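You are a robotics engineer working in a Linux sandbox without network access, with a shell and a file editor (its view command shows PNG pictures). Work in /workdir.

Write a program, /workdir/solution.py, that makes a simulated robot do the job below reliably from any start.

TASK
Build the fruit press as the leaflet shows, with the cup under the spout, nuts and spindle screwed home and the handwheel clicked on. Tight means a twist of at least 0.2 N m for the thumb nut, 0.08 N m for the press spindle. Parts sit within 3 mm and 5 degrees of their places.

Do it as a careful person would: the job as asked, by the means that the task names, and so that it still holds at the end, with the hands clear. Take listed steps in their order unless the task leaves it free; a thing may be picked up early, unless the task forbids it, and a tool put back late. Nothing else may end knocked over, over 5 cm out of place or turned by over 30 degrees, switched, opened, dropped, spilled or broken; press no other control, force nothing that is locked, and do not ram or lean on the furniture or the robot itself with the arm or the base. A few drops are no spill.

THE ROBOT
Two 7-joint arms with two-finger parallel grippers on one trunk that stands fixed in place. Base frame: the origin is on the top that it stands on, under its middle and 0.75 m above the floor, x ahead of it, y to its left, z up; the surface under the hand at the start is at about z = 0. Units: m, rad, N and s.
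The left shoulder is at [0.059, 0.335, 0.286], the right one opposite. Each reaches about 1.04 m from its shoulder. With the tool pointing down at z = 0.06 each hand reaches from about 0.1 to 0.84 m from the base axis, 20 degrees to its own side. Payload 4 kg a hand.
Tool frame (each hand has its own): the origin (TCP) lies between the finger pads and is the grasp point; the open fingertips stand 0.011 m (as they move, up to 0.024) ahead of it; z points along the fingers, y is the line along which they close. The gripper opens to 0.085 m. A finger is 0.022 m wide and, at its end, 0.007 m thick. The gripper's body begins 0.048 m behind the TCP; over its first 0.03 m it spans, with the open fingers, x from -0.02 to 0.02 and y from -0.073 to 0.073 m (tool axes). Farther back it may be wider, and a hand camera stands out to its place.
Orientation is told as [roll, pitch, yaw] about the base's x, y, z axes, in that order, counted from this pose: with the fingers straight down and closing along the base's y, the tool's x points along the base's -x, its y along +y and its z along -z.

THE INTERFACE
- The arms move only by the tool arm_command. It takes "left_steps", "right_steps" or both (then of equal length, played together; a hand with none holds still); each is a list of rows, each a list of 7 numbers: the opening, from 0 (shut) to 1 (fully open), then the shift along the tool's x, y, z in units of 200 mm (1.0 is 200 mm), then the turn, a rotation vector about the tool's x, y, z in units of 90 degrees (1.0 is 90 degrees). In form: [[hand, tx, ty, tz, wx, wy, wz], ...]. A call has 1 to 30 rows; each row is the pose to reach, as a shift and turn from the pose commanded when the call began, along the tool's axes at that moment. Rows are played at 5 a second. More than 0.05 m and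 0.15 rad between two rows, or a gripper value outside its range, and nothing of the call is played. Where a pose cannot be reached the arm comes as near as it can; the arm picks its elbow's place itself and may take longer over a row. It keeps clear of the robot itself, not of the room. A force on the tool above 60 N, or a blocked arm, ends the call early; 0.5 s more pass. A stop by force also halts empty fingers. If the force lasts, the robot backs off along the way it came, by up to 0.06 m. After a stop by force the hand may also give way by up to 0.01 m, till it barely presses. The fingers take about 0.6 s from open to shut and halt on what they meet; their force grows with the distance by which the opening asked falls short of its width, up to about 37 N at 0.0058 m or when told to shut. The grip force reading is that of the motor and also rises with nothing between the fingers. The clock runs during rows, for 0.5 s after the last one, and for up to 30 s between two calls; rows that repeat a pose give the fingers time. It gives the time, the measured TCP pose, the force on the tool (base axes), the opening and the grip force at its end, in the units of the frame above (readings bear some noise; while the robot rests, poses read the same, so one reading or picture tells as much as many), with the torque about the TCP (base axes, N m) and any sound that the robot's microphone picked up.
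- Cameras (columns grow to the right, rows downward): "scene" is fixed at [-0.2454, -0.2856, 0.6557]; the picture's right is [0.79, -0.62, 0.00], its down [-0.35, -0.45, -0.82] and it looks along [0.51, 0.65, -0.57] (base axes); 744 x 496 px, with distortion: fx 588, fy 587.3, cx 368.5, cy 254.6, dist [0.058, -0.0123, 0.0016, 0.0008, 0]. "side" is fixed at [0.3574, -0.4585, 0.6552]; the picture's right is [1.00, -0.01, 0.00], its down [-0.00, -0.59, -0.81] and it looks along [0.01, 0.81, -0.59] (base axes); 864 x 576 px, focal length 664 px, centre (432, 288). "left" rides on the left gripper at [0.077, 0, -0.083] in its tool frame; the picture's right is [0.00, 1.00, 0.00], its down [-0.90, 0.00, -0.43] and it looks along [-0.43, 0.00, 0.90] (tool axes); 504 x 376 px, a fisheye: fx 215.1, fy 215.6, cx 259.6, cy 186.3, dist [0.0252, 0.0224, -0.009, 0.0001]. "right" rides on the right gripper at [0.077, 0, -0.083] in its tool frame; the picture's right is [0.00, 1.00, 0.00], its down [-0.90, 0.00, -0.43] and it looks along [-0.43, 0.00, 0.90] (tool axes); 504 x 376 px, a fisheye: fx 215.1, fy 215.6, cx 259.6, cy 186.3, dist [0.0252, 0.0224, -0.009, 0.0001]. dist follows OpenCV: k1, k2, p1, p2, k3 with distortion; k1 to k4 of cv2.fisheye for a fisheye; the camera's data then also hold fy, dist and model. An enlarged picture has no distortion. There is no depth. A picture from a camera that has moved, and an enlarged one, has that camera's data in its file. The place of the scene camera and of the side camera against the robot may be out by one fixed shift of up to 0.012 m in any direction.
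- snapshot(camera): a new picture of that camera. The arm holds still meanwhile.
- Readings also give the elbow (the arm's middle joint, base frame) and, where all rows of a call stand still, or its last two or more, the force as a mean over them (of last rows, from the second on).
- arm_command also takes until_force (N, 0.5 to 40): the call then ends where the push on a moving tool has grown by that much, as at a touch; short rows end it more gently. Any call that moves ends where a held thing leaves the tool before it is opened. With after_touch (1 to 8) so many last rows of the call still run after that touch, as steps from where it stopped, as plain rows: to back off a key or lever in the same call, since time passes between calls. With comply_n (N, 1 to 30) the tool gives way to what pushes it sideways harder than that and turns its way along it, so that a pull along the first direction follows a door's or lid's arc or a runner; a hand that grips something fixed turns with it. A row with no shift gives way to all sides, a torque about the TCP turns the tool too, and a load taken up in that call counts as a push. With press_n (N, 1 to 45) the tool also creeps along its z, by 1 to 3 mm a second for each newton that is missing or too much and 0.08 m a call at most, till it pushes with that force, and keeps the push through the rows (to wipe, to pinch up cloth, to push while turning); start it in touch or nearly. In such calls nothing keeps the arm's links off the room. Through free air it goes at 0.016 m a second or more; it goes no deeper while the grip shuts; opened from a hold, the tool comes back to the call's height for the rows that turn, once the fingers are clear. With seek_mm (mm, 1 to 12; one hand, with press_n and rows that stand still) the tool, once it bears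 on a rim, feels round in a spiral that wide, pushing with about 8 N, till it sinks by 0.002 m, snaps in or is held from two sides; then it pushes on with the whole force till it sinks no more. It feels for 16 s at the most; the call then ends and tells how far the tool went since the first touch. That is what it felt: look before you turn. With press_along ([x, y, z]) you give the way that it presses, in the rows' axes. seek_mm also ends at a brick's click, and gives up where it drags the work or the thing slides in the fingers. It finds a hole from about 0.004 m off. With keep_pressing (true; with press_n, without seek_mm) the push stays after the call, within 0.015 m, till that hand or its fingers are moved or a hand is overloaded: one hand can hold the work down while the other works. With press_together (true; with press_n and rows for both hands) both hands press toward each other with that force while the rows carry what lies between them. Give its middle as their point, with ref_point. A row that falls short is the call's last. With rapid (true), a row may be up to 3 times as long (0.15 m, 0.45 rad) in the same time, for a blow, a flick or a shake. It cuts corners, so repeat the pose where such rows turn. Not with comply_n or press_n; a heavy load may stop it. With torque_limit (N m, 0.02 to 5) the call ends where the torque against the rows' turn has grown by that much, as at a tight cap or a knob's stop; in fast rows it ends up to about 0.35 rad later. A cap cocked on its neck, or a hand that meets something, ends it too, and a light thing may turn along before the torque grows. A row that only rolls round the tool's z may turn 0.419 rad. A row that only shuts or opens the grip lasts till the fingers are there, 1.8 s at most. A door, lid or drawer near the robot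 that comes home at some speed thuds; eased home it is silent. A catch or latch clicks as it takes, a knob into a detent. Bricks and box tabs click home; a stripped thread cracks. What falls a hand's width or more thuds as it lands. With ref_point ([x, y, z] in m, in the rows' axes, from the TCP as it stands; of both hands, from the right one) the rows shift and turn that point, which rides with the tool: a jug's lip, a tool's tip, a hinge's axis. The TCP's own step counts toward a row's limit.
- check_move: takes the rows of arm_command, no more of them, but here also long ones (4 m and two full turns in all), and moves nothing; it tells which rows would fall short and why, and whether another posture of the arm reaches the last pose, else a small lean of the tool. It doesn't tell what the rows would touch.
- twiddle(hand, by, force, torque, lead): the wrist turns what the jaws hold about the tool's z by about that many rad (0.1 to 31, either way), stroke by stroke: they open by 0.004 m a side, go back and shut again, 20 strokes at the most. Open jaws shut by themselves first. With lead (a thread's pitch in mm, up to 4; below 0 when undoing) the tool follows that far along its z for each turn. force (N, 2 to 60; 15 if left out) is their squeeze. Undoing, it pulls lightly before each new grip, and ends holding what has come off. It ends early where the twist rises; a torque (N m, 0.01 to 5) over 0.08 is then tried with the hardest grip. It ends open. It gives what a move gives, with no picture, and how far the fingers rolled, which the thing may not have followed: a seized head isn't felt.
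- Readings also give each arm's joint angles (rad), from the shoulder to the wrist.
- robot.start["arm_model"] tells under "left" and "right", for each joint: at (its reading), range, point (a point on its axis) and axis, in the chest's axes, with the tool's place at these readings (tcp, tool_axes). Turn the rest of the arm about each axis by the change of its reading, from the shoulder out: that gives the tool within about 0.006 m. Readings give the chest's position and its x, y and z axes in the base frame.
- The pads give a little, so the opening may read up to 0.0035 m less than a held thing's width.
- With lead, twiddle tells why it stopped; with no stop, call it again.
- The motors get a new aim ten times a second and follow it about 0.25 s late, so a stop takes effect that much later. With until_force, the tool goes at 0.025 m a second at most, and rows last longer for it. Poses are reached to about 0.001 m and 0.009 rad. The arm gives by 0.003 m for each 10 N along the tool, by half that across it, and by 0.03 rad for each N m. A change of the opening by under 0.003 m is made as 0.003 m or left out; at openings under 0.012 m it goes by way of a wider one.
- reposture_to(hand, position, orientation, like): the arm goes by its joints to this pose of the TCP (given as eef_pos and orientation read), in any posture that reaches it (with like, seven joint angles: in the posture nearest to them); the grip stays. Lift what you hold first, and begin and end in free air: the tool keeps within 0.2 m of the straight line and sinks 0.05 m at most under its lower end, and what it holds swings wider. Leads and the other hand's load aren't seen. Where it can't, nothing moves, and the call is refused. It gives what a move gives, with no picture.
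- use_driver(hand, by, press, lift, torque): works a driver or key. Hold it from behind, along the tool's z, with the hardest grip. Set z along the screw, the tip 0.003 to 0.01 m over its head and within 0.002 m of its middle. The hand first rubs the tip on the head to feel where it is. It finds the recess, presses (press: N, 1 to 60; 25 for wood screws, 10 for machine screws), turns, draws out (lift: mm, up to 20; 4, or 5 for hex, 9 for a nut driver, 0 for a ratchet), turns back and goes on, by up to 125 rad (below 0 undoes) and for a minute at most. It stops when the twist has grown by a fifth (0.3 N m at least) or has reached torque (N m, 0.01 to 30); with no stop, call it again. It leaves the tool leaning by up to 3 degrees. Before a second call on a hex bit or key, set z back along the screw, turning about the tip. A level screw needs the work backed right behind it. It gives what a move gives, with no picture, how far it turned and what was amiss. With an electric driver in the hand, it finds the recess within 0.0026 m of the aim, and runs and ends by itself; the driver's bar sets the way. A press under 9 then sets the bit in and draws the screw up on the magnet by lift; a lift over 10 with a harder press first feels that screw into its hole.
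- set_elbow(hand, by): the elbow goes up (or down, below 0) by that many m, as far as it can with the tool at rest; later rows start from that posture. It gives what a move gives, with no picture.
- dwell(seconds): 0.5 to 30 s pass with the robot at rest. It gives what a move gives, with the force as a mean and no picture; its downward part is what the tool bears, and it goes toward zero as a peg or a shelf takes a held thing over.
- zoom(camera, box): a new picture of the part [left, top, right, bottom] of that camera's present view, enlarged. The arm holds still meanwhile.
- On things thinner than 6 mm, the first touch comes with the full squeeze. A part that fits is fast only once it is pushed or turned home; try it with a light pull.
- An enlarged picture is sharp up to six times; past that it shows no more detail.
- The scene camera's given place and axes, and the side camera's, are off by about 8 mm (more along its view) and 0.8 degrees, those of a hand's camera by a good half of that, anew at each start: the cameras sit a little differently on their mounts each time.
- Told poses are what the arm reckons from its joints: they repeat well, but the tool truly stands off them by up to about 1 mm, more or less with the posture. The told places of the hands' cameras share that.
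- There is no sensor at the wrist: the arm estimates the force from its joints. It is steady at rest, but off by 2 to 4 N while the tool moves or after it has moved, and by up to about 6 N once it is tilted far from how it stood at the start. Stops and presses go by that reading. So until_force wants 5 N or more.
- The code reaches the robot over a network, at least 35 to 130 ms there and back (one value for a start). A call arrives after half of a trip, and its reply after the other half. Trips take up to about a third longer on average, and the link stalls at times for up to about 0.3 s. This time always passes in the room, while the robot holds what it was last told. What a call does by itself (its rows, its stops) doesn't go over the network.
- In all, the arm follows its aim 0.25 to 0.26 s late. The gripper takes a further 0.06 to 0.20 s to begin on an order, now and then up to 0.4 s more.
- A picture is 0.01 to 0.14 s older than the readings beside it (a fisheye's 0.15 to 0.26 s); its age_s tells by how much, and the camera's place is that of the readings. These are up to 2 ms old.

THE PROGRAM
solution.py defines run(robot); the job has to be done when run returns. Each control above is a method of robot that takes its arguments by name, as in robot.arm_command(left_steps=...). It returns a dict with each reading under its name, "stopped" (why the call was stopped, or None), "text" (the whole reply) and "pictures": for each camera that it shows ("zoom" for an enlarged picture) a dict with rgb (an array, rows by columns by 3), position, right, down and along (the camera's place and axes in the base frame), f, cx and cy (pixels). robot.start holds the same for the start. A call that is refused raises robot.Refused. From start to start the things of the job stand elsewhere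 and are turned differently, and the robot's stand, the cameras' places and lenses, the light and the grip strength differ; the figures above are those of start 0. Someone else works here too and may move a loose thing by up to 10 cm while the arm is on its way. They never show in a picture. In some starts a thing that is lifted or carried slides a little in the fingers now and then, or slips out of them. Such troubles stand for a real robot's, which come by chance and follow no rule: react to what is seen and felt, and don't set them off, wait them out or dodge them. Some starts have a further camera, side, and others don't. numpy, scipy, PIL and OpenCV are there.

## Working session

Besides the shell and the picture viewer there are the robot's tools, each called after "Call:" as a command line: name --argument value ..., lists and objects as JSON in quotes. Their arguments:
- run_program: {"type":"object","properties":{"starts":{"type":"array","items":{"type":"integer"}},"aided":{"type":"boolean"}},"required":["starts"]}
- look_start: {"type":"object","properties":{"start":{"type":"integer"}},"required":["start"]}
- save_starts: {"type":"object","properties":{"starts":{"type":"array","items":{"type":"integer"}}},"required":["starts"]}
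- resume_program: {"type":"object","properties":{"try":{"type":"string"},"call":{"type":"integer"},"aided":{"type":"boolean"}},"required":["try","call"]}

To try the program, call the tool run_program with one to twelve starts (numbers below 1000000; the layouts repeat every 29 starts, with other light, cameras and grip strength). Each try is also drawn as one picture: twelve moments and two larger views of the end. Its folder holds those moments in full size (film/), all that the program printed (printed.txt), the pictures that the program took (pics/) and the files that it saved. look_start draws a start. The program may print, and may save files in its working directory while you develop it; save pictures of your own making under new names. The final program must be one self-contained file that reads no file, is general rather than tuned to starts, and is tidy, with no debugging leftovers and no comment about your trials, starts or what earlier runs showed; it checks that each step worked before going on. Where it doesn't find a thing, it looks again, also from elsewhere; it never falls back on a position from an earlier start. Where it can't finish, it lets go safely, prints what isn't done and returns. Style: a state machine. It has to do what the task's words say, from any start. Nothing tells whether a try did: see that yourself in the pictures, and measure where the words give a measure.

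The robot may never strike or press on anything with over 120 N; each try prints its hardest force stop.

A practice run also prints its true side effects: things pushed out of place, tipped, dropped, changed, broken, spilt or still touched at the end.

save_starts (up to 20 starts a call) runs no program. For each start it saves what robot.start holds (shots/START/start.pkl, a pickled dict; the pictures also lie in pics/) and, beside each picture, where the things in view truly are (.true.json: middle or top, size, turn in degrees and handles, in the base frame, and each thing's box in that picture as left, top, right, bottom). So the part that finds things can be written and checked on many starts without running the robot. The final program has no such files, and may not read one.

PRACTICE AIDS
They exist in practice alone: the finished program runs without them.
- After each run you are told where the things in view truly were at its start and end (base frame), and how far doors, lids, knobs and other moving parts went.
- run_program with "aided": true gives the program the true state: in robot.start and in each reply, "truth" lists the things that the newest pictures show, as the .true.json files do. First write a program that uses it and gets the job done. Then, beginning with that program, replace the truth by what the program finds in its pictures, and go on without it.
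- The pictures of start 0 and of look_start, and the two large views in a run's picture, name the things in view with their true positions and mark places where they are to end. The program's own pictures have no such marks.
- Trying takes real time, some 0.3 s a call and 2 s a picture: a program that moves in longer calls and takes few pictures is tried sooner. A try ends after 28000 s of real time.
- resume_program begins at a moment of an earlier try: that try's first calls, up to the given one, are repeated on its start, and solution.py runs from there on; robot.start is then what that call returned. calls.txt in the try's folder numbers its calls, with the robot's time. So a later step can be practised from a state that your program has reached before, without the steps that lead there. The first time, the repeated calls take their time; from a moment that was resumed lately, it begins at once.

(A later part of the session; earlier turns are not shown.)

```bash
cd /workdir && cat src/c_vision.py src/d_arms.py
```

```text
# --------------------------------------------------------------------------------------- vision

CAMERA_MOUNT = frame((76.8, 0, -82.5), [[0, -0.90268, -0.43031], [1, 0, 0], [0, -0.43031, 0.90268]])
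TINTS = {"wood": (0, 0), "oak": (0.14, 0), "grey": (-0.22, 0.33), "green": (-0.63, 0.15), "red": (0.76, 0.28), "brass": (0.04, -0.65), "blue": (-1.0, 0.9)}
DIRECTIONS = 8


def chroma(rgb):
    """The logarithms of red and of blue over green."""
    logs = np.log(cv2.blur(np.asarray(rgb, np.float32), (3, 3)) + 4)
    return logs[..., ::2] - logs[..., 1:2]


def direction_of(x, y):
    return np.rint(np.arctan2(y, x) * DIRECTIONS / np.pi).astype(int) % DIRECTIONS


class Lens:
    """A hand camera: its fisheye's data, how it renders the table's wood, and how far it sits off its told mount."""

    def __init__(self, picture):
        self.data, self.error = picture, np.zeros(6)
        colours = chroma(picture["rgb"]).reshape(-1, 2)
        self.wood = np.median(colours[(abs(colours - (0.35, -0.52)) < (0.25, 0.37)).all(1)], 0)

    @property
    def mount(self):
        return CAMERA_MOUNT @ twist(self.error)

    def box_around(self, ray, half_angle):
        """The square of the fisheye picture that spans an angle (rad) to each side of a ray."""
        data = self.data
        off_axis = np.arctan2(norm(ray[:2]), ray[2])
        bent = off_axis * (1 + np.dot(data["dist"][:4], off_axis ** np.array([2, 4, 6, 8])))
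        middle = np.array([data["cx"], data["cy"]]) + data["f"] * bent * ray[:2] / (norm(ray[:2]) + 1e-9)
        size = np.array(data["rgb"].shape[1::-1])
        half = np.clip(data["f"] * half_angle, size[0] / 12, size[1] / 2)
        middle = np.clip(middle, half, size - half)
        return [int(round(value)) for value in (*(middle - half), *(middle + half))]


class View:
    """An enlarged picture of a hand camera, with the pose and opening that the hand had."""

    def __init__(self, picture, lens, tcp, gap):
        left, _, right = np.linalg.svd(np.array([picture["right"], picture["down"], picture["along"]]).T)
        self.tool = frame(tcp, left @ right @ CAMERA_MOUNT[:3, :3].T)
        self.lens, self.gap = lens, gap
        self.rgb = np.asarray(picture["rgb"], np.uint8)
        self.focal, self.middle = picture["f"], np.array([picture["cx"], picture["cy"]])

    @property
    def camera(self):
        return self.tool @ self.lens.mount

    @property
    def eye(self):
        return self.camera[:3, 3]

    @property
    def gripper(self):
        return gripper_shape(round(self.gap, 1)), self.tool

    def pixels(self, seen):
        """Pixels of points given in the camera's frame."""
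        return self.middle + self.focal * seen[..., :2] / np.maximum(seen[..., 2:], 1e-3)

    def project(self, points):
        return self.pixels(apply(inv(self.camera), points))

    def inside(self, pixels, border=4):
        return ((pixels >= border) & (pixels < np.array(self.rgb.shape[1::-1]) - 1 - border)).all(-1)

    def shows(self, points, border=4):
        return self.inside(self.project(points), border)

    def scale_at(self, point):
        """Pixels for each mm."""
        return self.focal / max(apply(inv(self.camera), point)[2], 1)

    def levels(self):
        """The picture on a root scale, where dark edges count as much as bright ones."""
        return np.uint8(15.7 * np.sqrt(self.rgb + np.float32(8)) + 0.5)

    def tints(self):
        colours = chroma(self.rgb) - np.float32(self.lens.wood)
        return np.uint8(np.argmin([((colours - np.float32(tint)) ** 2).sum(-1) for tint in TINTS.values()], 0))

    def tinted(self, tint):
        return self.tints == list(TINTS).index(tint)

    def edge_distances(self):
        """At half size, for each direction of the normal, the distance (px of the full size) to the nearest edge."""
        image = cv2.pyrDown(self.levels)
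        edges = cv2.Canny(image, 20, 40, L2gradient=True) > 0
        dx, dy = (cv2.Sobel(image, cv2.CV_32F, *order) for order in ((1, 0), (0, 1)))
        angles = np.arctan2(2 * (dx * dy).sum(-1), (dx * dx - dy * dy).sum(-1)) * DIRECTIONS / (2 * np.pi)
        masks = [edges & (abs(wrap(angles - k, DIRECTIONS)) < 0.9) for k in range(DIRECTIONS)]
        return np.uint8([2 * cv2.distanceTransform(np.uint8(~mask), cv2.DIST_L2, 3).clip(0, 127) for mask in masks])

    def silhouette(self, bodies):
        mask, to_camera = np.zeros(self.rgb.shape[:2], np.uint8), inv(self.camera)
        for shape, pose in bodies:
            for vertices, _ in shape.solids:
                seen = apply(to_camera @ pose, vertices)
                if seen[:, 2].min() > 1:
                    cv2.fillConvexPoly(mask, cv2.convexHull(np.int32(np.rint(self.pixels(seen)).clip(-9000, 9000))), 1)
        return mask > 0

    def nearest_edges(self, pixels, normals, reach):
        """Offset (px) and contrast of the best edge within reach along each normal."""
        step = max(0.5, reach / 12)
        low, high = np.int32(pixels.min(0) - 2 * reach - 6).clip(0), np.int32(pixels.max(0) + 2 * reach + 7)
        image = cv2.GaussianBlur(np.float32(self.levels[low[1]:high[1], low[0]:high[0]]), (0, 0), max(0.8, step))
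        offsets = step * np.arange(-np.ceil(reach / step) - 2, np.ceil(reach / step) + 2.5)
        profile = 0
        for aside in (-3 * step, 0, 3 * step):
            starts = pixels - low + aside * normals[:, ::-1] * (1, -1)
            grid = (starts[:, None] + offsets[:, None] * normals[:, None]).astype(np.float32)
            profile = profile + cv2.remap(image, grid, None, cv2.INTER_CUBIC, borderMode=cv2.BORDER_REPLICATE) / 3
        slope = norm(profile[:, 2:] - profile[:, :-2], axis=2)
        before, here, after, offsets = slope[:, :-2], slope[:, 1:-1], slope[:, 2:], offsets[2:-2]
        merit = np.where((here > before) & (here >= after), np.sqrt(here) * np.exp(-((offsets / reach) ** 2)), 0)
        best = np.arange(len(pixels)), merit.argmax(1)
        a, b, c = before[best], here[best], after[best]
        return offsets[best[1]] + step * 0.5 * (a - c) / np.minimum(a - 2 * b + c, -1e-6), np.where(merit[best] > 0, b, 0)


def hidden(points, eye, bodies):
    """Which points lie behind or in one of the bodies."""
    found = np.zeros(len(points), bool)
    for shape, pose in bodies:
        back = inv(pose)
        found[~found] = shape.hides(apply(back, points[~found]), apply(back, eye), 0.5)
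    return found


class Matches:
    """The edge points of a shape that one view shows, each paired with an edge of the picture."""

    FAINTEST = 2.5

    def __init__(self, view, shape, pose, reach, others=()):
        self.view, camera = view, view.camera
        eye = apply(inv(pose), camera[:3, 3])
        points, along = shape.points(eye)
        to_camera = inv(camera) @ pose
        seen = apply(to_camera, points)
        shown = (seen[:, 2] > 10) & view.inside(view.pixels(seen))
        shown[shown] = ~shape.hides(points[shown], eye, -0.5)
        shown[shown] = ~hidden(apply(pose, points[shown]), view.eye, others)
        self.points, pixels = points[shown], view.pixels(seen[shown])
        tangents = view.pixels(apply(to_camera, self.points + 0.1 * along[shown])) - pixels
        self.normals = tangents[:, ::-1] * (1, -1) / (norm(tangents, axis=1)[:, None] + 1e-12)
        self.scale = view.focal / np.median(seen[shown, 2]) if shown.any() else 1.0
        self.reach = max(reach * self.scale, 1.5)
        offsets, contrast = view.nearest_edges(pixels, self.normals, self.reach) if shown.any() else np.zeros((2, 0))
        self.targets = pixels + offsets[:, None] * self.normals
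        self.weights = np.where(contrast > self.FAINTEST, np.minimum(contrast / 12, 1), 0)

    def linearise(self, pose):
        """Misses (mm), their weights, and their slopes by a twist of the thing and of the camera."""
        to_camera = inv(self.view.camera) @ pose
        seen = apply(to_camera, self.points)
        misses = ((self.view.pixels(seen) - self.targets) * self.normals).sum(1)
        weights = self.weights / (1 + (misses / max(self.reach / 4, 0.5)) ** 2)
        slope = np.c_[self.normals, -(self.normals * seen[:, :2]).sum(1) / seen[:, 2]] * self.view.focal / seen[:, 2:] / self.scale
        local = slope @ to_camera[:3, :3]
        return misses / self.scale, weights, np.c_[local, np.cross(self.points, local)], -np.c_[slope, np.cross(seen, slope)]

    def agreeing(self, pose):
        """For each point, whether the picture has an edge right on it."""
        return (self.weights > 0) & (abs(self.linearise(pose)[0]) < max(1.0, 0.9 / self.scale))


def fit(shape, pose, views, doubt, reaches, others=(), axes=np.eye(4)):
    """Moves a shape onto the edges of the views; returns its pose and the share of its edges that are there.

    doubt is how far the pose may be off (3 in mm, 3 in degrees), along the axes given in the thing's frame.
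    """
    stiffness = 1 / np.r_[doubt[:3], np.radians(doubt[3:])] ** 2
    turned, lever = axes[:3, :3], np.cross(np.eye(3), axes[:3, 3])
    to_own = np.block([[turned, lever @ turned], [np.zeros((3, 3)), turned]])
    first, moved = pose, np.zeros(6)
    for reach in reaches:
        matches = [Matches(view, shape, pose, reach, [*others, view.gripper]) for view in views]
        for _ in range(4):
            system, pull = np.diag(stiffness), stiffness * moved
            for match in matches:
                misses, weights, slopes, _ = match.linearise(pose)
                slopes = slopes @ to_own
                system = system + slopes.T @ (slopes * weights[:, None])
                pull = pull + slopes.T @ (weights * misses)
            moved = moved - np.linalg.solve(system, pull)
            pose = first @ axes @ twist(moved) @ inv(axes)
    agreeing = np.concatenate([Matches(view, shape, pose, 1.6, [*others, view.gripper]).agreeing(pose) for view in views])
    return pose, agreeing.sum() / max(len(agreeing), 15)


def calibrate(lens, finger_views, shape, pose, views, reaches):
    """Finds how the camera sits on its mount, from the hand's own fingers and a thing seen from several sides."""
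    stiffness = 1 / np.array([5, 5, 8, 0.015, 0.015, 0.015, 50, 50, 1.0, 0.002, 0.002, 0.5]) ** 2
    first, moved = pose, np.r_[lens.error, np.zeros(6)]
    for reach in reaches:
        fingers = [Matches(view, *view.gripper, min(reach, 2.0)) for view in finger_views]
        matches = [Matches(view, shape, pose, reach, [view.gripper]) for view in views]
        for _ in range(4):
            system, pull = np.diag(stiffness), stiffness * moved
            for match in fingers + matches:
                on_hand = match in fingers
                misses, weights, by_thing, by_camera = match.linearise(match.view.tool if on_hand else pose)
                slopes = np.c_[by_camera, by_thing * (not on_hand)]
                weights = weights * (4 if on_hand else 0.3)
                system = system + slopes.T @ (slopes * weights[:, None])
                pull = pull + slopes.T @ (weights * misses)
            moved = moved - np.linalg.solve(system, pull)
            lens.error, pose = moved[:6], first @ twist(moved[6:])
    return pose


# ----------------------------------------------------------------------------------------- arms

SHOULDERS = {"left": np.array([60, 330, 285.8]), "right": np.array([60, -330, 285.8])}
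JOINT_SIGNS = {"left": np.array([-1, 1, 1, 1, 1, 1, 1]), "right": np.array([1, 1, -1, 1, -1, 1, -1])}
JOINT_LIMITS = np.array([3.054, 2.199, 3.054, 2.531, 3.054, 2.042, 3.054])
UPPER_ARM, FOREARM, WRIST = 420.8, 314.4, 309.5
PARKED = np.array([0.1, 0.05, 0, 0.6, 0, 1.3, 0])
DOWN = np.diag([-1.0, 1.0, -1.0, 1.0])
FULL_OPENING = 85.0


def pointing(yaw, pitch=0.0):
    """Fingers down, camera opposite the yaw's direction; a positive pitch raises the camera."""
    return turn("z", yaw) @ turn("y", pitch) @ DOWN


def bearing(side, pose):
    """The direction of a place from an arm's shoulder."""
    x, y, _ = pose[:3, 3] - SHOULDERS[side]
    return np.degrees(np.arctan2(y, x))


def ball_joint(angles):
    return turn("z", angles[0]) @ turn("y", angles[1]) @ turn("z", angles[2])


def ball_angles(axes):
    return np.array([np.arctan2(axes[1, 2], axes[0, 2]), np.arccos(np.clip(axes[2, 2], -1, 1)), np.arctan2(axes[2, 1], -axes[2, 0])])


def forward(side, joints):
    """The elbow's and the wrist's place and the tool's pose."""
    angles = np.degrees(joints * JOINT_SIGNS[side])
    elbow = frame(SHOULDERS[side]) @ ball_joint(angles[:3]) @ shift(z=UPPER_ARM)
    wrist = elbow @ turn("y", angles[3]) @ shift(z=FOREARM)
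    return elbow[:3, 3], wrist[:3, 3], wrist @ ball_joint(angles[4:] + (0, 0, 180)) @ shift(z=WRIST)


def posture(side, tool, swivel=0.0):
    """Joints for a tool pose, with the elbow swivelled (degrees) from straight up; None if out of range."""
    wrist = tool[:3, 3] - WRIST * tool[:3, 2] - SHOULDERS[side]
    length = norm(wrist)
    cosine = (length**2 - UPPER_ARM**2 - FOREARM**2) / (2 * UPPER_ARM * FOREARM)
    if abs(cosine) > 0.97:
        return None
    bend = np.arccos(cosine)
    lean = np.arccos(wrist[2] / length) - np.arctan2(FOREARM * np.sin(bend), UPPER_ARM + FOREARM * cosine)
    bearing = np.arctan2(wrist[1], wrist[0])
    shoulder = np.array([bearing, lean, 0.0])
    upper = ball_joint(np.degrees(shoulder))
    if swivel:
        upper = twist(np.r_[0, 0, 0, np.radians(swivel) * wrist / length]) @ upper
        shoulder = ball_angles(upper)
        if abs(shoulder[2]) > np.pi / 2:
            shoulder = wrap(shoulder * (1, -1, 1) + (np.pi, 0, np.pi), 2 * np.pi)
    hand = ball_angles((upper @ turn("y", np.degrees(bend))).T @ tool @ turn("z", 180))
    joints = np.r_[shoulder, bend, hand] * JOINT_SIGNS[side]
    return joints if (abs(joints) < JOINT_LIMITS - 0.03).all() else None


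def swivel_of(side, joints):
    elbow, wrist, _ = forward(side, joints)
    line, upper = wrist - SHOULDERS[side], elbow - SHOULDERS[side]
    aside = np.cross(line, (0, 0, 1))
    return np.degrees(np.arctan2(upper @ aside, upper @ np.cross(aside, line) / norm(line)))


class Setback(Exception):
    """Something did not go as planned."""


class Slipped(Setback):
    """The held part has left the fingers."""


class Hand:
    """One arm with its gripper and camera."""

    def __init__(self, robot, side):
        self.robot, self.side = robot, side
        self.lens = Lens(robot.start["pictures"][side])
        self.read(robot.start)
        self.aim, self.opening = self.tool, min(self.gap, FULL_OPENING)
        self.held_width = None

    def read(self, reply):
        def reading(name):
            return np.array(reply[f"{self.side}_{name}"], float)

        axes = Rotation.from_euler("xyz", reading("orientation")).as_matrix()
        self.tool = frame(1000 * reading("eef_pos"), axes) @ DOWN
        self.joints, self.gap = reading("joint angles"), 1000 * float(reading("finger_gap"))
        self.reply = reply

    def holds(self, width):
        return max(width - 5, width / 2) < self.gap < width + 5

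    def call(self, control, **arguments):
        """Works a control; afterwards the aim is where the tool is. Returns whether a stop that was asked for came."""
        self.read(getattr(self.robot, control)(**arguments))
        self.aim, stopped = self.tool, self.reply["stopped"]
        if self.held_width and (not self.holds(self.held_width) or "left the tool" in (stopped or "")):
            raise Slipped("the part slipped out of the fingers")
        if stopped and not {"until_force", "torque"} & set(arguments):
            raise Setback(stopped)
        return bool(stopped)

    def play(self, poses, **options):
        """Plays one row for each pose."""
        steps = [untwist(inv(self.aim) @ pose) / np.repeat([200, np.pi / 2], 3) for pose in poses]
        rows = [[self.opening / FULL_OPENING, *map(float, step)] for step in steps]
        stopped = self.call("arm_command", **{f"{self.side}_steps": rows}, **options)
        if not stopped and "press_n" not in options:
            self.aim = poses[-1]
        return stopped

    def move(self, goal, pace=30.0, settle=2, **options):
        """Goes straight to a pose, by about pace mm a row."""
        start, way = self.aim, untwist(inv(self.aim) @ goal)
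        count = int(max(norm(way[:3]) / pace, norm(way[3:]) / 0.13)) + 1
        poses = [start @ twist(way * k / count) for k in range(1, count + 1)] + [goal] * settle
        return any(self.play(poses[first:first + 30], **options) for first in range(0, len(poses), 30))

    def feel(self, goal, force=12.0, pace=5.0):
        """Goes slowly to a pose; returns whether it touched something on the way."""
        return self.move(goal, pace, until_force=force)

    def home_in(self, goal):
        """Goes to a pose near by, and takes up what the joints' friction leaves over."""
        for _ in range(5):
            miss = untwist(inv(self.tool) @ goal)
            if norm(miss[:3]) < 0.35 and norm(miss[3:]) < 0.005:
                break
            if norm(miss[:3]) < 6:
                self.move(self.aim @ twist(miss))
            elif self.feel(self.aim @ twist(miss)):
                raise Setback("the hand touched something on its way")

    def rise(self, height):
        self.move(raised(self.aim, height), pace=12)

    def set_opening(self, opening):
        self.opening, self.held_width = float(np.clip(opening, 0, FULL_OPENING)), None
        if abs(self.gap - self.opening) > 1.5:
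            self.play([self.aim] * 3)

    def swing(self, joints, halvings=2):
        """Goes by the joints to a posture."""
        tool = forward(self.side, joints)[2]
        angles = Rotation.from_matrix((tool @ DOWN)[:3, :3]).as_euler("xyz")
        try:
            self.call("reposture_to", hand=self.side, position=(tool[:3, 3] / 1000).tolist(), orientation=angles.tolist(), like=joints.tolist())
        except self.robot.Refused:
            if not halvings:
                raise
            self.swing((self.joints + joints) / 2, halvings - 1)
            self.swing(joints, halvings - 1)
        self.aim = tool

    def zoom(self, box):
        return View(self.robot.zoom(camera=self.side, box=box)["pictures"]["zoom"], self.lens, self.tool[:3, 3], self.gap)

    def look(self, point, radius):
        """An enlarged picture of the ball around a point."""
        ray = apply(inv(self.tool @ self.lens.mount), point)
        return self.zoom(self.lens.box_around(ray, np.arctan2(radius, norm(ray))))

    def look_about(self):
        """Six enlarged pictures that cover what lies beyond the fingers."""
        middle = int(self.lens.data["cx"])
        return [self.zoom([middle + left, top, middle + left + 120, top + 120]) for left in (-170, -60, 50) for top in (0, 110)]
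```

```bash
cd /workdir && cat src/e_space.py src/f_parts.py src/g_search.py
```

```text
# ----------------------------------------------------------------------------------- free space

MAP_ORIGIN, MAP_CELL, MAP_SIZE = np.array([-160.0, -900.0]), 2.5, (400, 780)
MAST = np.array([0, 0, 90.0]), np.array([-210, 0, 900.0])
CLAMP = Shape().rod(52, 0, 80).prism(rectangle(-120, 72, -32, 32), 0, 108)


def cells_of(points):
    """Row and column of the map's cell under each point."""
    cells = np.rint((points[..., :2] - MAP_ORIGIN) / MAP_CELL).astype(int)
    return cells[..., 0].clip(0, MAP_SIZE[0] - 1), cells[..., 1].clip(0, MAP_SIZE[1] - 1)


def height_map(things):
    """The height of the highest solid over each cell."""
    heights = np.zeros(MAP_SIZE, np.float32)
    solids = [apply(pose, vertices) for shape, pose in things for vertices, _ in shape.solids]
    for vertices in sorted(solids, key=lambda solid: solid[:, 2].max()):
        hull = cv2.convexHull(np.column_stack(cells_of(vertices)[::-1]).astype(np.int32))
        cv2.fillConvexPoly(heights, hull, float(vertices[:, 2].max()))
    return heights


def hand_skin(gap):
    return np.r_[gripper_shape(float(round(gap))).skin, CAMERA_BODY.skin]


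def links(side, joints):
    """The arm's column, upper arm, forearm and wrist, each as two ends and a radius."""
    elbow, wrist, tool = forward(side, joints)
    shoulder = SHOULDERS[side]
    return [(shoulder * (1, 1, 0), shoulder, 52), (shoulder, elbow, 60), (elbow, wrist, 56), (wrist, apply(tool, (0, 0, -150)), 48)]


class Space:
    """The room that one arm has: among the things on the table, the walls, the mast and the other arm."""

    LAYER, CEILING, AMPLE = 4.0, 360.0, 60.0

    def __init__(self, heights, corner, postures):
        self.corner, self.postures = corner, postures
        layers, taken, beside = [], None, None
        for z in np.arange(0, self.CEILING, self.LAYER):
            if taken is None or (taken != (heights > z + 1)).any():
                taken = heights > z + 1
                beside = cv2.distanceTransform(np.uint8(~taken), cv2.DIST_L2, 5)
                beside = np.uint8(np.clip(beside - 0.5, 0, self.AMPLE / MAP_CELL) * MAP_CELL)
            layers.append(np.minimum(beside, layers[-1] + np.uint8(self.LAYER)) if layers else beside)
        self.field = np.array(layers)

    def distances(self, points):
        """From each point to the nearest thing or wall."""
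        layer = (points[..., 2] / self.LAYER).astype(int).clip(0, len(self.field) - 1)
        found = self.field[(layer, *cells_of(points))].astype(float)
        return np.minimum(found, (self.corner - points[..., :2]).min(-1))

    def around(self, points):
        """The room around a body; below zero by how much of it is inside something."""
        distances = self.distances(points)
        return distances.min() - 0.2 * (distances <= 0).sum()

    def for_posture(self, side, joints, skin):
        """The room around an arm whose hand has this skin."""
        own, other = links(side, joints), [link for name in SHOULDERS if name != side for link in links(name, self.postures[name])]
        points = apply(forward(side, joints)[2], skin)
        rooms = [self.around(points), 3 * points[:, 2].min() + 12]
        spine = np.concatenate([np.linspace(a, b, 7) for a, b, _ in own[1:]])
        radii = np.repeat([radius for _, _, radius in own[1:]], 7)
        rooms.append((self.corner - spine[1:, :2] - radii[1:, None]).min())
        rooms.append((self.distances(spine[7:]) - radii[7:]).min() + 25)
        for a, b, radius in [*other, (*MAST, 25)]:
            rooms.append((distance_to_segment(spine, a, b) - radii).min() - radius)
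        for a, b, radius in [*other, (*MAST, 25), *own[:2]]:
            rooms.append(distance_to_segment(points[::9], a, b).min() - radius)
        return min(rooms)

    def reach(self, side, tool, skin):
        """The posture with most room and ease for a tool pose, and that room; None if there is none."""
        options = []
        for swivel in (0, 20, -20, 40, -40):
            joints = posture(side, tool, swivel)
            if joints is not None:
                options.append((joints, self.for_posture(side, joints, skin)))
                if not swivel and options[0][1] > 8 and strain(joints) < 1:
                    break
        return max(options, key=lambda option: min(option[1], 15) - strain(option[0]), default=None)

    def passable(self, side, start, end, skin, margin):
        """Whether the way between two postures has the margin, or near its ends at least the room that they have."""
        count = int(norm((end - start) * (700, 600, 400, 500, 300, 330, 130)) / 14) + 2
        ends = [self.for_posture(side, joints, skin) - 1 for joints in (start, end)]
        for k in np.random.default_rng(0).permutation(count - 1) + 1:
            needed = min(margin, ends[0] + 1.5 * (k - 1), ends[1] + 1.5 * (count - k - 1))
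            if self.for_posture(side, start + (end - start) * k / count, skin) < needed:
                return False
        return True

    def routes(self, side, start, end, skin):
        """Ways from one posture to another, short and roomy ones first: a straight rise, then postures to swing through.

        The last posture may lie straight above the end.
        """
        def stations(joints):
            tool, swivel = forward(side, joints)[2], swivel_of(side, joints)
            found = [(0, [joints])]
            for height in (50, 100, 160, 230):
                lifted = posture(side, raised(tool, height), swivel)
                if lifted is None or abs(lifted - found[-1][1][0]).max() > 0.7:
                    break
                found.append((height, [lifted]))
            drawn_up = [np.r_[joints[0], lean, 0, bend, 0, wrist, joints[6]] for lean, bend, wrist in ((0.15, 1.25, 1.74), (0.3, 0.7, 1.6))]
            return found + [(height, [*path, high]) for height, path in found[::2] for high in drawn_up]

        @functools.lru_cache(maxsize=None)
        def clear(a, b, margin):
            return self.passable(side, np.array(a), np.array(b), skin, margin)

        found = [(rise, [*up, *down[::-1]], (rise + drop) / 400) for rise, up in stations(start) for drop, down in stations(end)]
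        found.sort(key=lambda way: way[2] + abs(np.diff(way[1], axis=0)).max(1).sum() + 0.4 * len(way[1]))
        for margin in (28, 12, 3):
            for rise, path, _ in found:
                if all(clear(tuple(a), tuple(b), margin) for a, b in zip(path, path[1:])):
                    yield rise, path[1:]


def strain(joints):
    """A cost for joints near their limits and for an elbow that is swung out."""
    slack = np.array([0.45, 0.2, 0.3, 0.2, 0.3, 0.2, 0.6])
    return 6 * (np.clip(1 - (JOINT_LIMITS - abs(joints)) / slack, 0, None) ** 2).sum() + 3 * abs(joints[2]) + 4 * max(0.5 - joints[3], 0) + 6 * max(0.35 - abs(joints[5]), 0)




# ---------------------------------------------------------------------------------------- parts


@dataclass(eq=False)
class Pinch:
    """Where the pads meet a part: they close along the y axis of the place, and their tips pass it by up to reach."""

    place: np.ndarray
    width: float
    play: float
    reach: float
    cost: float = 0.0

    @property
    def opening(self):
        return min(self.width + 2 * self.play, FULL_OPENING)

    def grip(self, pitch, depth):
        """The tool's pose in the part's frame."""
        return self.place @ pointing(0, pitch) @ shift(z=depth - fingertip(self.width))


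@dataclass(eq=False)
class Kind:
    """A sort of thing: its shape and tint, how often it repeats itself round its z axis, how it can lie and be held."""

    name: str
    shape: Shape
    tint: str
    symmetry: int
    rests: list
    pinches: list = field(default_factory=list)
    reversible: bool = False
    lookalikes: list = field(default_factory=list)

    def turns(self):
        """The changes of pose that leave it as it is."""
        ends = [np.eye(4), shift(z=2 * self.shape.centre[2]) @ OVERTURNED][:1 + self.reversible]
        return [end @ turn("z", 360 * k / self.symmetry) for end in ends for k in range(self.symmetry)]

    def resting(self, rest):
        """The pose on the table with the middle over the origin."""
        pose = rest @ shift(*-self.shape.centre)
        return raised(pose, -apply(pose, self.shape.vertices)[:, 2].min())


ROUND = 24
UPRIGHT, ON_FACE, ON_SIDE, OVERTURNED = np.eye(4), turn("x", 90), turn("y", 90), turn("y", 180)
STAND = Kind("stand", stand_shape(), "green", 1, [UPRIGHT])
LEAFLET = Kind("leaflet", leaflet_shape(), "grey", 1, [UPRIGHT])
RACK = Kind("rack", rack_shape(), "grey", 2, [UPRIGHT])
HOLDER = Kind("holder", collar_shape(26, 7.4, 30), "grey", ROUND, [UPRIGHT])
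CUP = Kind("cup", cup_shape(), "grey", ROUND, [UPRIGHT, ON_SIDE, OVERTURNED], [Pinch(shift(z=21), 42, 9, 7)])
PAN = Kind("pan", pan_shape(), "grey", 1, [UPRIGHT],
           [Pinch(turn("z", azimuth) @ flat(60.6, 0, yaw, 18), 3.5, 2, 6.5) for azimuth in (180, 120, -120, 60, -60) for yaw in (90, -90)],
           lookalikes=[turn("z", azimuth) for azimuth in range(60, 360, 60)])
STAVE = Kind("stave", stave_shape(), "oak", 2, [UPRIGHT, ON_FACE, ON_SIDE],
             [Pinch(shift(z=60), 8, 7, 8), Pinch(flat(0, 0, 90, 60), 36, 6, 8, cost=3)], reversible=True)
HOOP = Kind("hoop", hoop_shape(), "grey", 6, [UPRIGHT], [Pinch(turn("z", 30) @ flat(42.5, 0, yaw, 13), 12, 5, 6) for yaw in (90, -90)])
PLUNGER = Kind("plunger", plunger_shape(), "grey", ROUND, [UPRIGHT, turn("y", 111)], [Pinch(shift(z=68), 18, 8, 7)])
YOKE = Kind("yoke", yoke_shape(), "green", 2, [UPRIGHT], [Pinch(shift(x, 0, 10), 30, 8, 7, cost=abs(x) / 6) for x in (0, 35, -35)])
NUT = Kind("nut", collar_shape(13.8, 4.2, 16), "brass", ROUND, [UPRIGHT, ON_SIDE], [Pinch(shift(z=8), 27.6, 8, 5)], reversible=True)
SPINDLE = Kind("spindle", spindle_shape(), "grey", ROUND, [ON_SIDE],
               [Pinch(shift(z=33.5), 28, 8, 5.5), *(Pinch(shift(z=27) @ turn("x", roll), 54, 6, 6, cost=8) for roll in (90, -90))],
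               lookalikes=[shift(z=67) @ OVERTURNED])
WHEEL = Kind("handwheel", wheel_shape(), "red", ROUND, [UPRIGHT, OVERTURNED], [Pinch(shift(z=9), 55, 9, 6)])


@dataclass(eq=False)
class Thing:
    kind: Kind
    pose: np.ndarray

    @property
    def body(self):
        return self.kind.shape, self.pose

    @property
    def middle(self):
        return apply(self.pose, self.kind.shape.centre)

    @property
    def bottom(self):
        return apply(self.pose, self.kind.shape.vertices)[:, 2].min()

    def distance_from(self, pose):
        """How far (mm and degrees) it is from a pose, or from the nearest one that looks the same."""
        shifted = norm(self.middle - apply(pose, self.kind.shape.centre))
        if self.kind.symmetry == ROUND:
            return shifted, min(angle_between((self.pose @ same)[:3, 2], pose[:3, 2]) for same in self.kind.turns[::ROUND])
        return shifted, np.degrees(min(norm(untwist(inv(pose) @ self.pose @ same)[3:]) for same in self.kind.turns))


@dataclass(eq=False)
class Step:
    """One step of the leaflet: a part's place on a base thing, and how it gets there.

    The part is let down from the hover height, after a look at the base within the focus radius. One
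    that has to be screwed or pressed home first comes to rest by its perch above the place.
    """

    name: str
    kind: Kind
    base: Kind
    place: np.ndarray
    hover: float
    focus: float
    perch: float = 0.0
    lead: float = 0.0
    torque: float = 0.0
    part: Thing = None
    done: bool = False
    attempts: int = 0


def leaflet_steps():
    """The staves by the posts come first, while they can be held by their edges."""
    slots = [turn("z", azimuth) @ flat(STAVE_RADIUS, 0, 90, 4) for azimuth in (90, -90, 150, -150, 30, -30)]
    return [
        Step("cup", CUP, STAND, shift(SEAT_X, 0, 14), 10, 70),
        Step("pan", PAN, STAND, shift(z=PLATFORM), 14, 100),
        *(Step(f"stave {number}", STAVE, PAN, slot, 22, 55) for number, slot in enumerate(slots, 1)),
        Step("hoop", HOOP, PAN, shift(z=61), 19, 85),
        Step("plunger", PLUNGER, HOOP, shift(z=-46), 69, 75),
        Step("yoke", YOKE, STAND, flat(0, 0, 90, POST_TOP), 42, 130),
        *(Step(f"thumb nut {number}", NUT, YOKE, shift(x, 0, 16), 28, 70, 8.4, 1.25, 0.3) for number, x in ((1, POST_Y), (2, -POST_Y))),
        Step("spindle", SPINDLE, YOKE, shift(z=-5.5), 36, 70, 12.2, 3.0, 0.15),
        Step("handwheel", WHEEL, YOKE, shift(z=36), 22, 90, 2.8),
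    ]


# --------------------------------------------------------------------------------------- search

ON_TABLE = (8, 8, 0.5, 0.1, 0.1, 6)
CONVINCING = 0.52


def grid(middle, radius, step):
    """Points on a level disc."""
    ticks = np.arange(-radius, radius + step / 2, step)
    offsets = np.stack(np.meshgrid(ticks, ticks, 0.0), -1).reshape(-1, 3)
    return middle + offsets[norm(offsets, axis=1) <= radius]


def tint_around(kind, views, places):
    """The share of the kind's tint in the pictures about each place."""
    total, count = np.zeros((2, len(places)))
    for view in views:
        pixels = view.project(places)
        shown = view.inside(pixels, 0)
        if shown.any():
            size = int(min(1.2 * kind.shape.radius * view.scale_at(places[shown].mean(0)), 400)) + 1
            columns, rows = np.int32(pixels[shown]).T
            total[shown] += cv2.blur(np.float32(view.tinted(kind.tint)), (size, size))[rows, columns]
            count[shown] += 1
    return total / np.maximum(count, 1)


def edge_support(shape, views, places, attitudes, slack):
    """For each attitude and place, how well the shape's edges would lie on edges of the views."""
    hits, seen = np.zeros((2, len(attitudes), len(places)), np.float32)
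    for view in views:
        to_camera = inv(view.camera)
        middles = np.float32(apply(to_camera, places))
        near = np.flatnonzero(view.inside(view.pixels(middles), -0.5 * shape.radius * view.focal / middles[:, 2:].clip(1)))
        if not len(near):
            continue
        middle, middles = places[near].mean(0), middles[near]
        merits = np.float32(np.exp(-0.5 * (np.arange(256) / (slack * view.scale_at(middle))) ** 2))
        table = np.pad(merits[view.edge_distances], ((0, 0), (1, 1), (1, 1)), constant_values=-1)
        for k, attitude in enumerate(attitudes):
            points, along = shape.visible(apply(inv(attitude), view.eye - middle), 48)
            offsets, along = apply(attitude, points) @ to_camera[:3, :3].T, along @ (to_camera @ attitude)[:3, :3].T
            there = apply(to_camera, middle) + offsets
            tangents = view.pixels(there + along) - view.pixels(there)
            x, y, z = (middles[:, axis, None] + np.float32(offsets[:, axis]) for axis in range(3))
            zoom = np.float32(view.focal / 2) / z.clip(1)
            columns = np.int32(x * zoom + np.float32(view.middle[0] / 2 + 1.5)).clip(0, table.shape[2] - 1)
            rows = np.int32(y * zoom + np.float32(view.middle[1] / 2 + 1.5)).clip(0, table.shape[1] - 1)
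            found = table[direction_of(tangents[:, 1], -tangents[:, 0]), rows, columns]
            hits[k, near] += found.clip(0).sum(1)
            seen[k, near] += (found >= 0).sum(1)
    return hits / (seen + 12)


def tint_share(thing, views, others):
    """How much of a thing's outline is filled with its tint."""
    masks = [view.silhouette([thing.body]) & ~view.silhouette([view.gripper, *others]) for view in views]
    return sum(view.tinted(thing.kind.tint)[mask].sum() for view, mask in zip(views, masks)) / max(np.sum(masks), 200)


def on_map(view, image, z):
    """A picture, as it falls on the map's cells at a height; 0 outside it."""
    lens = np.array([[view.focal, 0, view.middle[0]], [0, view.focal, view.middle[1]], [0, 0, 1]])
    cells = np.array([[0, MAP_CELL, MAP_ORIGIN[0]], [MAP_CELL, 0, MAP_ORIGIN[1]], [0, 0, z], [0, 0, 1]])
    return cv2.warpPerspective(np.uint8(image), lens @ inv(view.camera)[:3] @ cells, MAP_SIZE[::-1], flags=cv2.INTER_NEAREST | cv2.WARP_INVERSE_MAP)


class Table:
    """What is known of the table: the things on it, its walls, and the heights of whatever else stands there."""

    ROBOT_ROWS, TALLEST = int((140 - MAP_ORIGIN[0]) / MAP_CELL), 160

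    def __init__(self):
        self.things = []
        self.corner, self.wood = np.zeros(2), np.zeros(MAP_SIZE, int)
        self.clutter = np.full(MAP_SIZE, 260, np.float32)
        self.clutter[:self.ROBOT_ROWS] = 0

    def all(self, kind):
        return [thing for thing in self.things if thing.kind is kind]

    def around(self, thing, distance=60):
        """The bodies of the other things that are near a thing."""
        return [other.body for other in self.things if other is not thing
                and norm((other.middle - thing.middle)[:2]) < other.kind.shape.radius + thing.kind.shape.radius + distance]

    def heights(self, without=()):
        return np.maximum(self.clutter, height_map([(CLAMP, shift()), *(thing.body for thing in self.things if thing not in without)]))

    def find_walls(self, views):
        """The walls stand where the wood ends, ahead and on the left."""
        self.wood += sum(np.array([0, -1, 1])[on_map(view, 1 + view.tinted("wood"), 0)] for view in views)
        cells = np.argwhere(cv2.morphologyEx(np.uint8(self.wood > 0), cv2.MORPH_OPEN, np.ones((15, 15))))
        if len(cells):
            self.corner = MAP_ORIGIN + MAP_CELL * cells.max(0) - 5

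    def map_clutter(self, views):
        """Keeps as clutter the space through which no view sees the table or a known thing."""
        beyond, bodies = np.ones(MAP_SIZE, bool), [thing.body for thing in self.things]
        beyond[tuple(slice(cell) for cell in cells_of(self.corner - 10))] = False
        verdicts = []
        for view in views:
            pixels = np.stack(np.meshgrid(*map(np.arange, view.rgb.shape[1::-1])), -1)
            rays = np.dstack([(pixels - view.middle) / view.focal, np.ones(pixels.shape[:2])]) @ view.camera[:3, :3].T
            ground = view.eye - rays * view.eye[2] / rays[..., 2:]
            clear = view.tinted("wood") | beyond[cells_of(ground)] | ndimage.maximum_filter(view.silhouette(bodies), 15)
            verdicts.append((1 + clear) * ~view.silhouette([view.gripper]))
        self.clutter[:] = 0
        for z in range(10, self.TALLEST + 1, 10):
            taken = functools.reduce(np.maximum, (on_map(view, verdict, z) for view, verdict in zip(views, verdicts))) == 1
            self.clutter[cv2.morphologyEx(np.uint8(taken), cv2.MORPH_OPEN, np.ones((3, 3))) > 0] = z + 10 if z < self.TALLEST else 2 * z
        self.clutter[:self.ROBOT_ROWS] = 0

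    def judge(self, thing, views, doubt, reaches):
        """Fits a thing to the views; returns how well, and how much of it, they show by its edges and its tint."""
        shape, others = thing.kind.shape, self.around(thing)
        points = apply(thing.pose, shape.edges[::3, :3])
        shown = [view.shows(points) & ~hidden(points, view.eye, [view.gripper, *others]) for view in views]
        views = [view for view, its in zip(views, shown) if its.sum() > 4]
        if not views:
            return 0.0
        thing.pose, share = fit(shape, thing.pose, views, doubt, reaches, others, frame(shape.centre, thing.pose[:3, :3].T))
        return share * np.sqrt(tint_share(thing, views, others)) * min(np.any(shown, 0).mean() / 0.7, 1)

    def search(self, kind, rest, views, middle, radius):
        """Where a thing may lie on the table within a radius, clear of the known things: pairs of merit and thing."""
        shape, lying = kind.shape, kind.resting(rest)
        slack = float(np.clip(shape.radius / 18, 2.2, 9))
        places = grid(np.r_[middle[:2], apply(lying, shape.centre)[2]], radius, 1.3 * slack)
        places = places[(height_map([thing.body for thing in self.things])[cells_of(places)] == 0) & (places[:, :2] < self.corner - 15).all(1)]
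        fill = (height_map([(shape, lying)])[cells_of(grid(0, 0.68 * shape.radius, 2))] > 0).mean()
        places = places[tint_around(kind, views, places) > 0.45 * fill]
        period = 360 / kind.symmetry if abs(rest[2, 2]) > 0.99 else 360
        yaws = np.linspace(0, period, int(np.radians(period) * shape.radius / (2.4 * slack)) + 1, endpoint=False)
        if kind is LEAFLET:
            yaws = yaws[abs(wrap(yaws)) < 25]
        attitudes = [turn("z", yaw) @ rest @ shift(*-shape.centre) for yaw in yaws]
        support, found = edge_support(shape, views, places, attitudes, slack), []
        while len(found) < 6 and support.size and support.max() > 0.42:
            k, at = np.unravel_index(support.argmax(), support.shape)
            thing = Thing(kind, shift(*places[at]) @ attitudes[k])
            support[np.ix_(abs(wrap(yaws - yaws[k], period)) < 25, norm(places - places[at], axis=1) < 7 * slack)] = 0
            found.append((self.judge(thing, views, ON_TABLE, [reach for reach in (14, 8, 5, 3, 2) if reach < 2.5 * slack]), thing))
        return found

    def adopt(self, matches):
        """Adds the best of some matches to the known things if it convinces; returns whether it does."""
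        merit, thing = max(matches, key=lambda match: match[0], default=(0, None))
        if merit > CONVINCING:
            self.things.append(thing)
        return merit > CONVINCING
```

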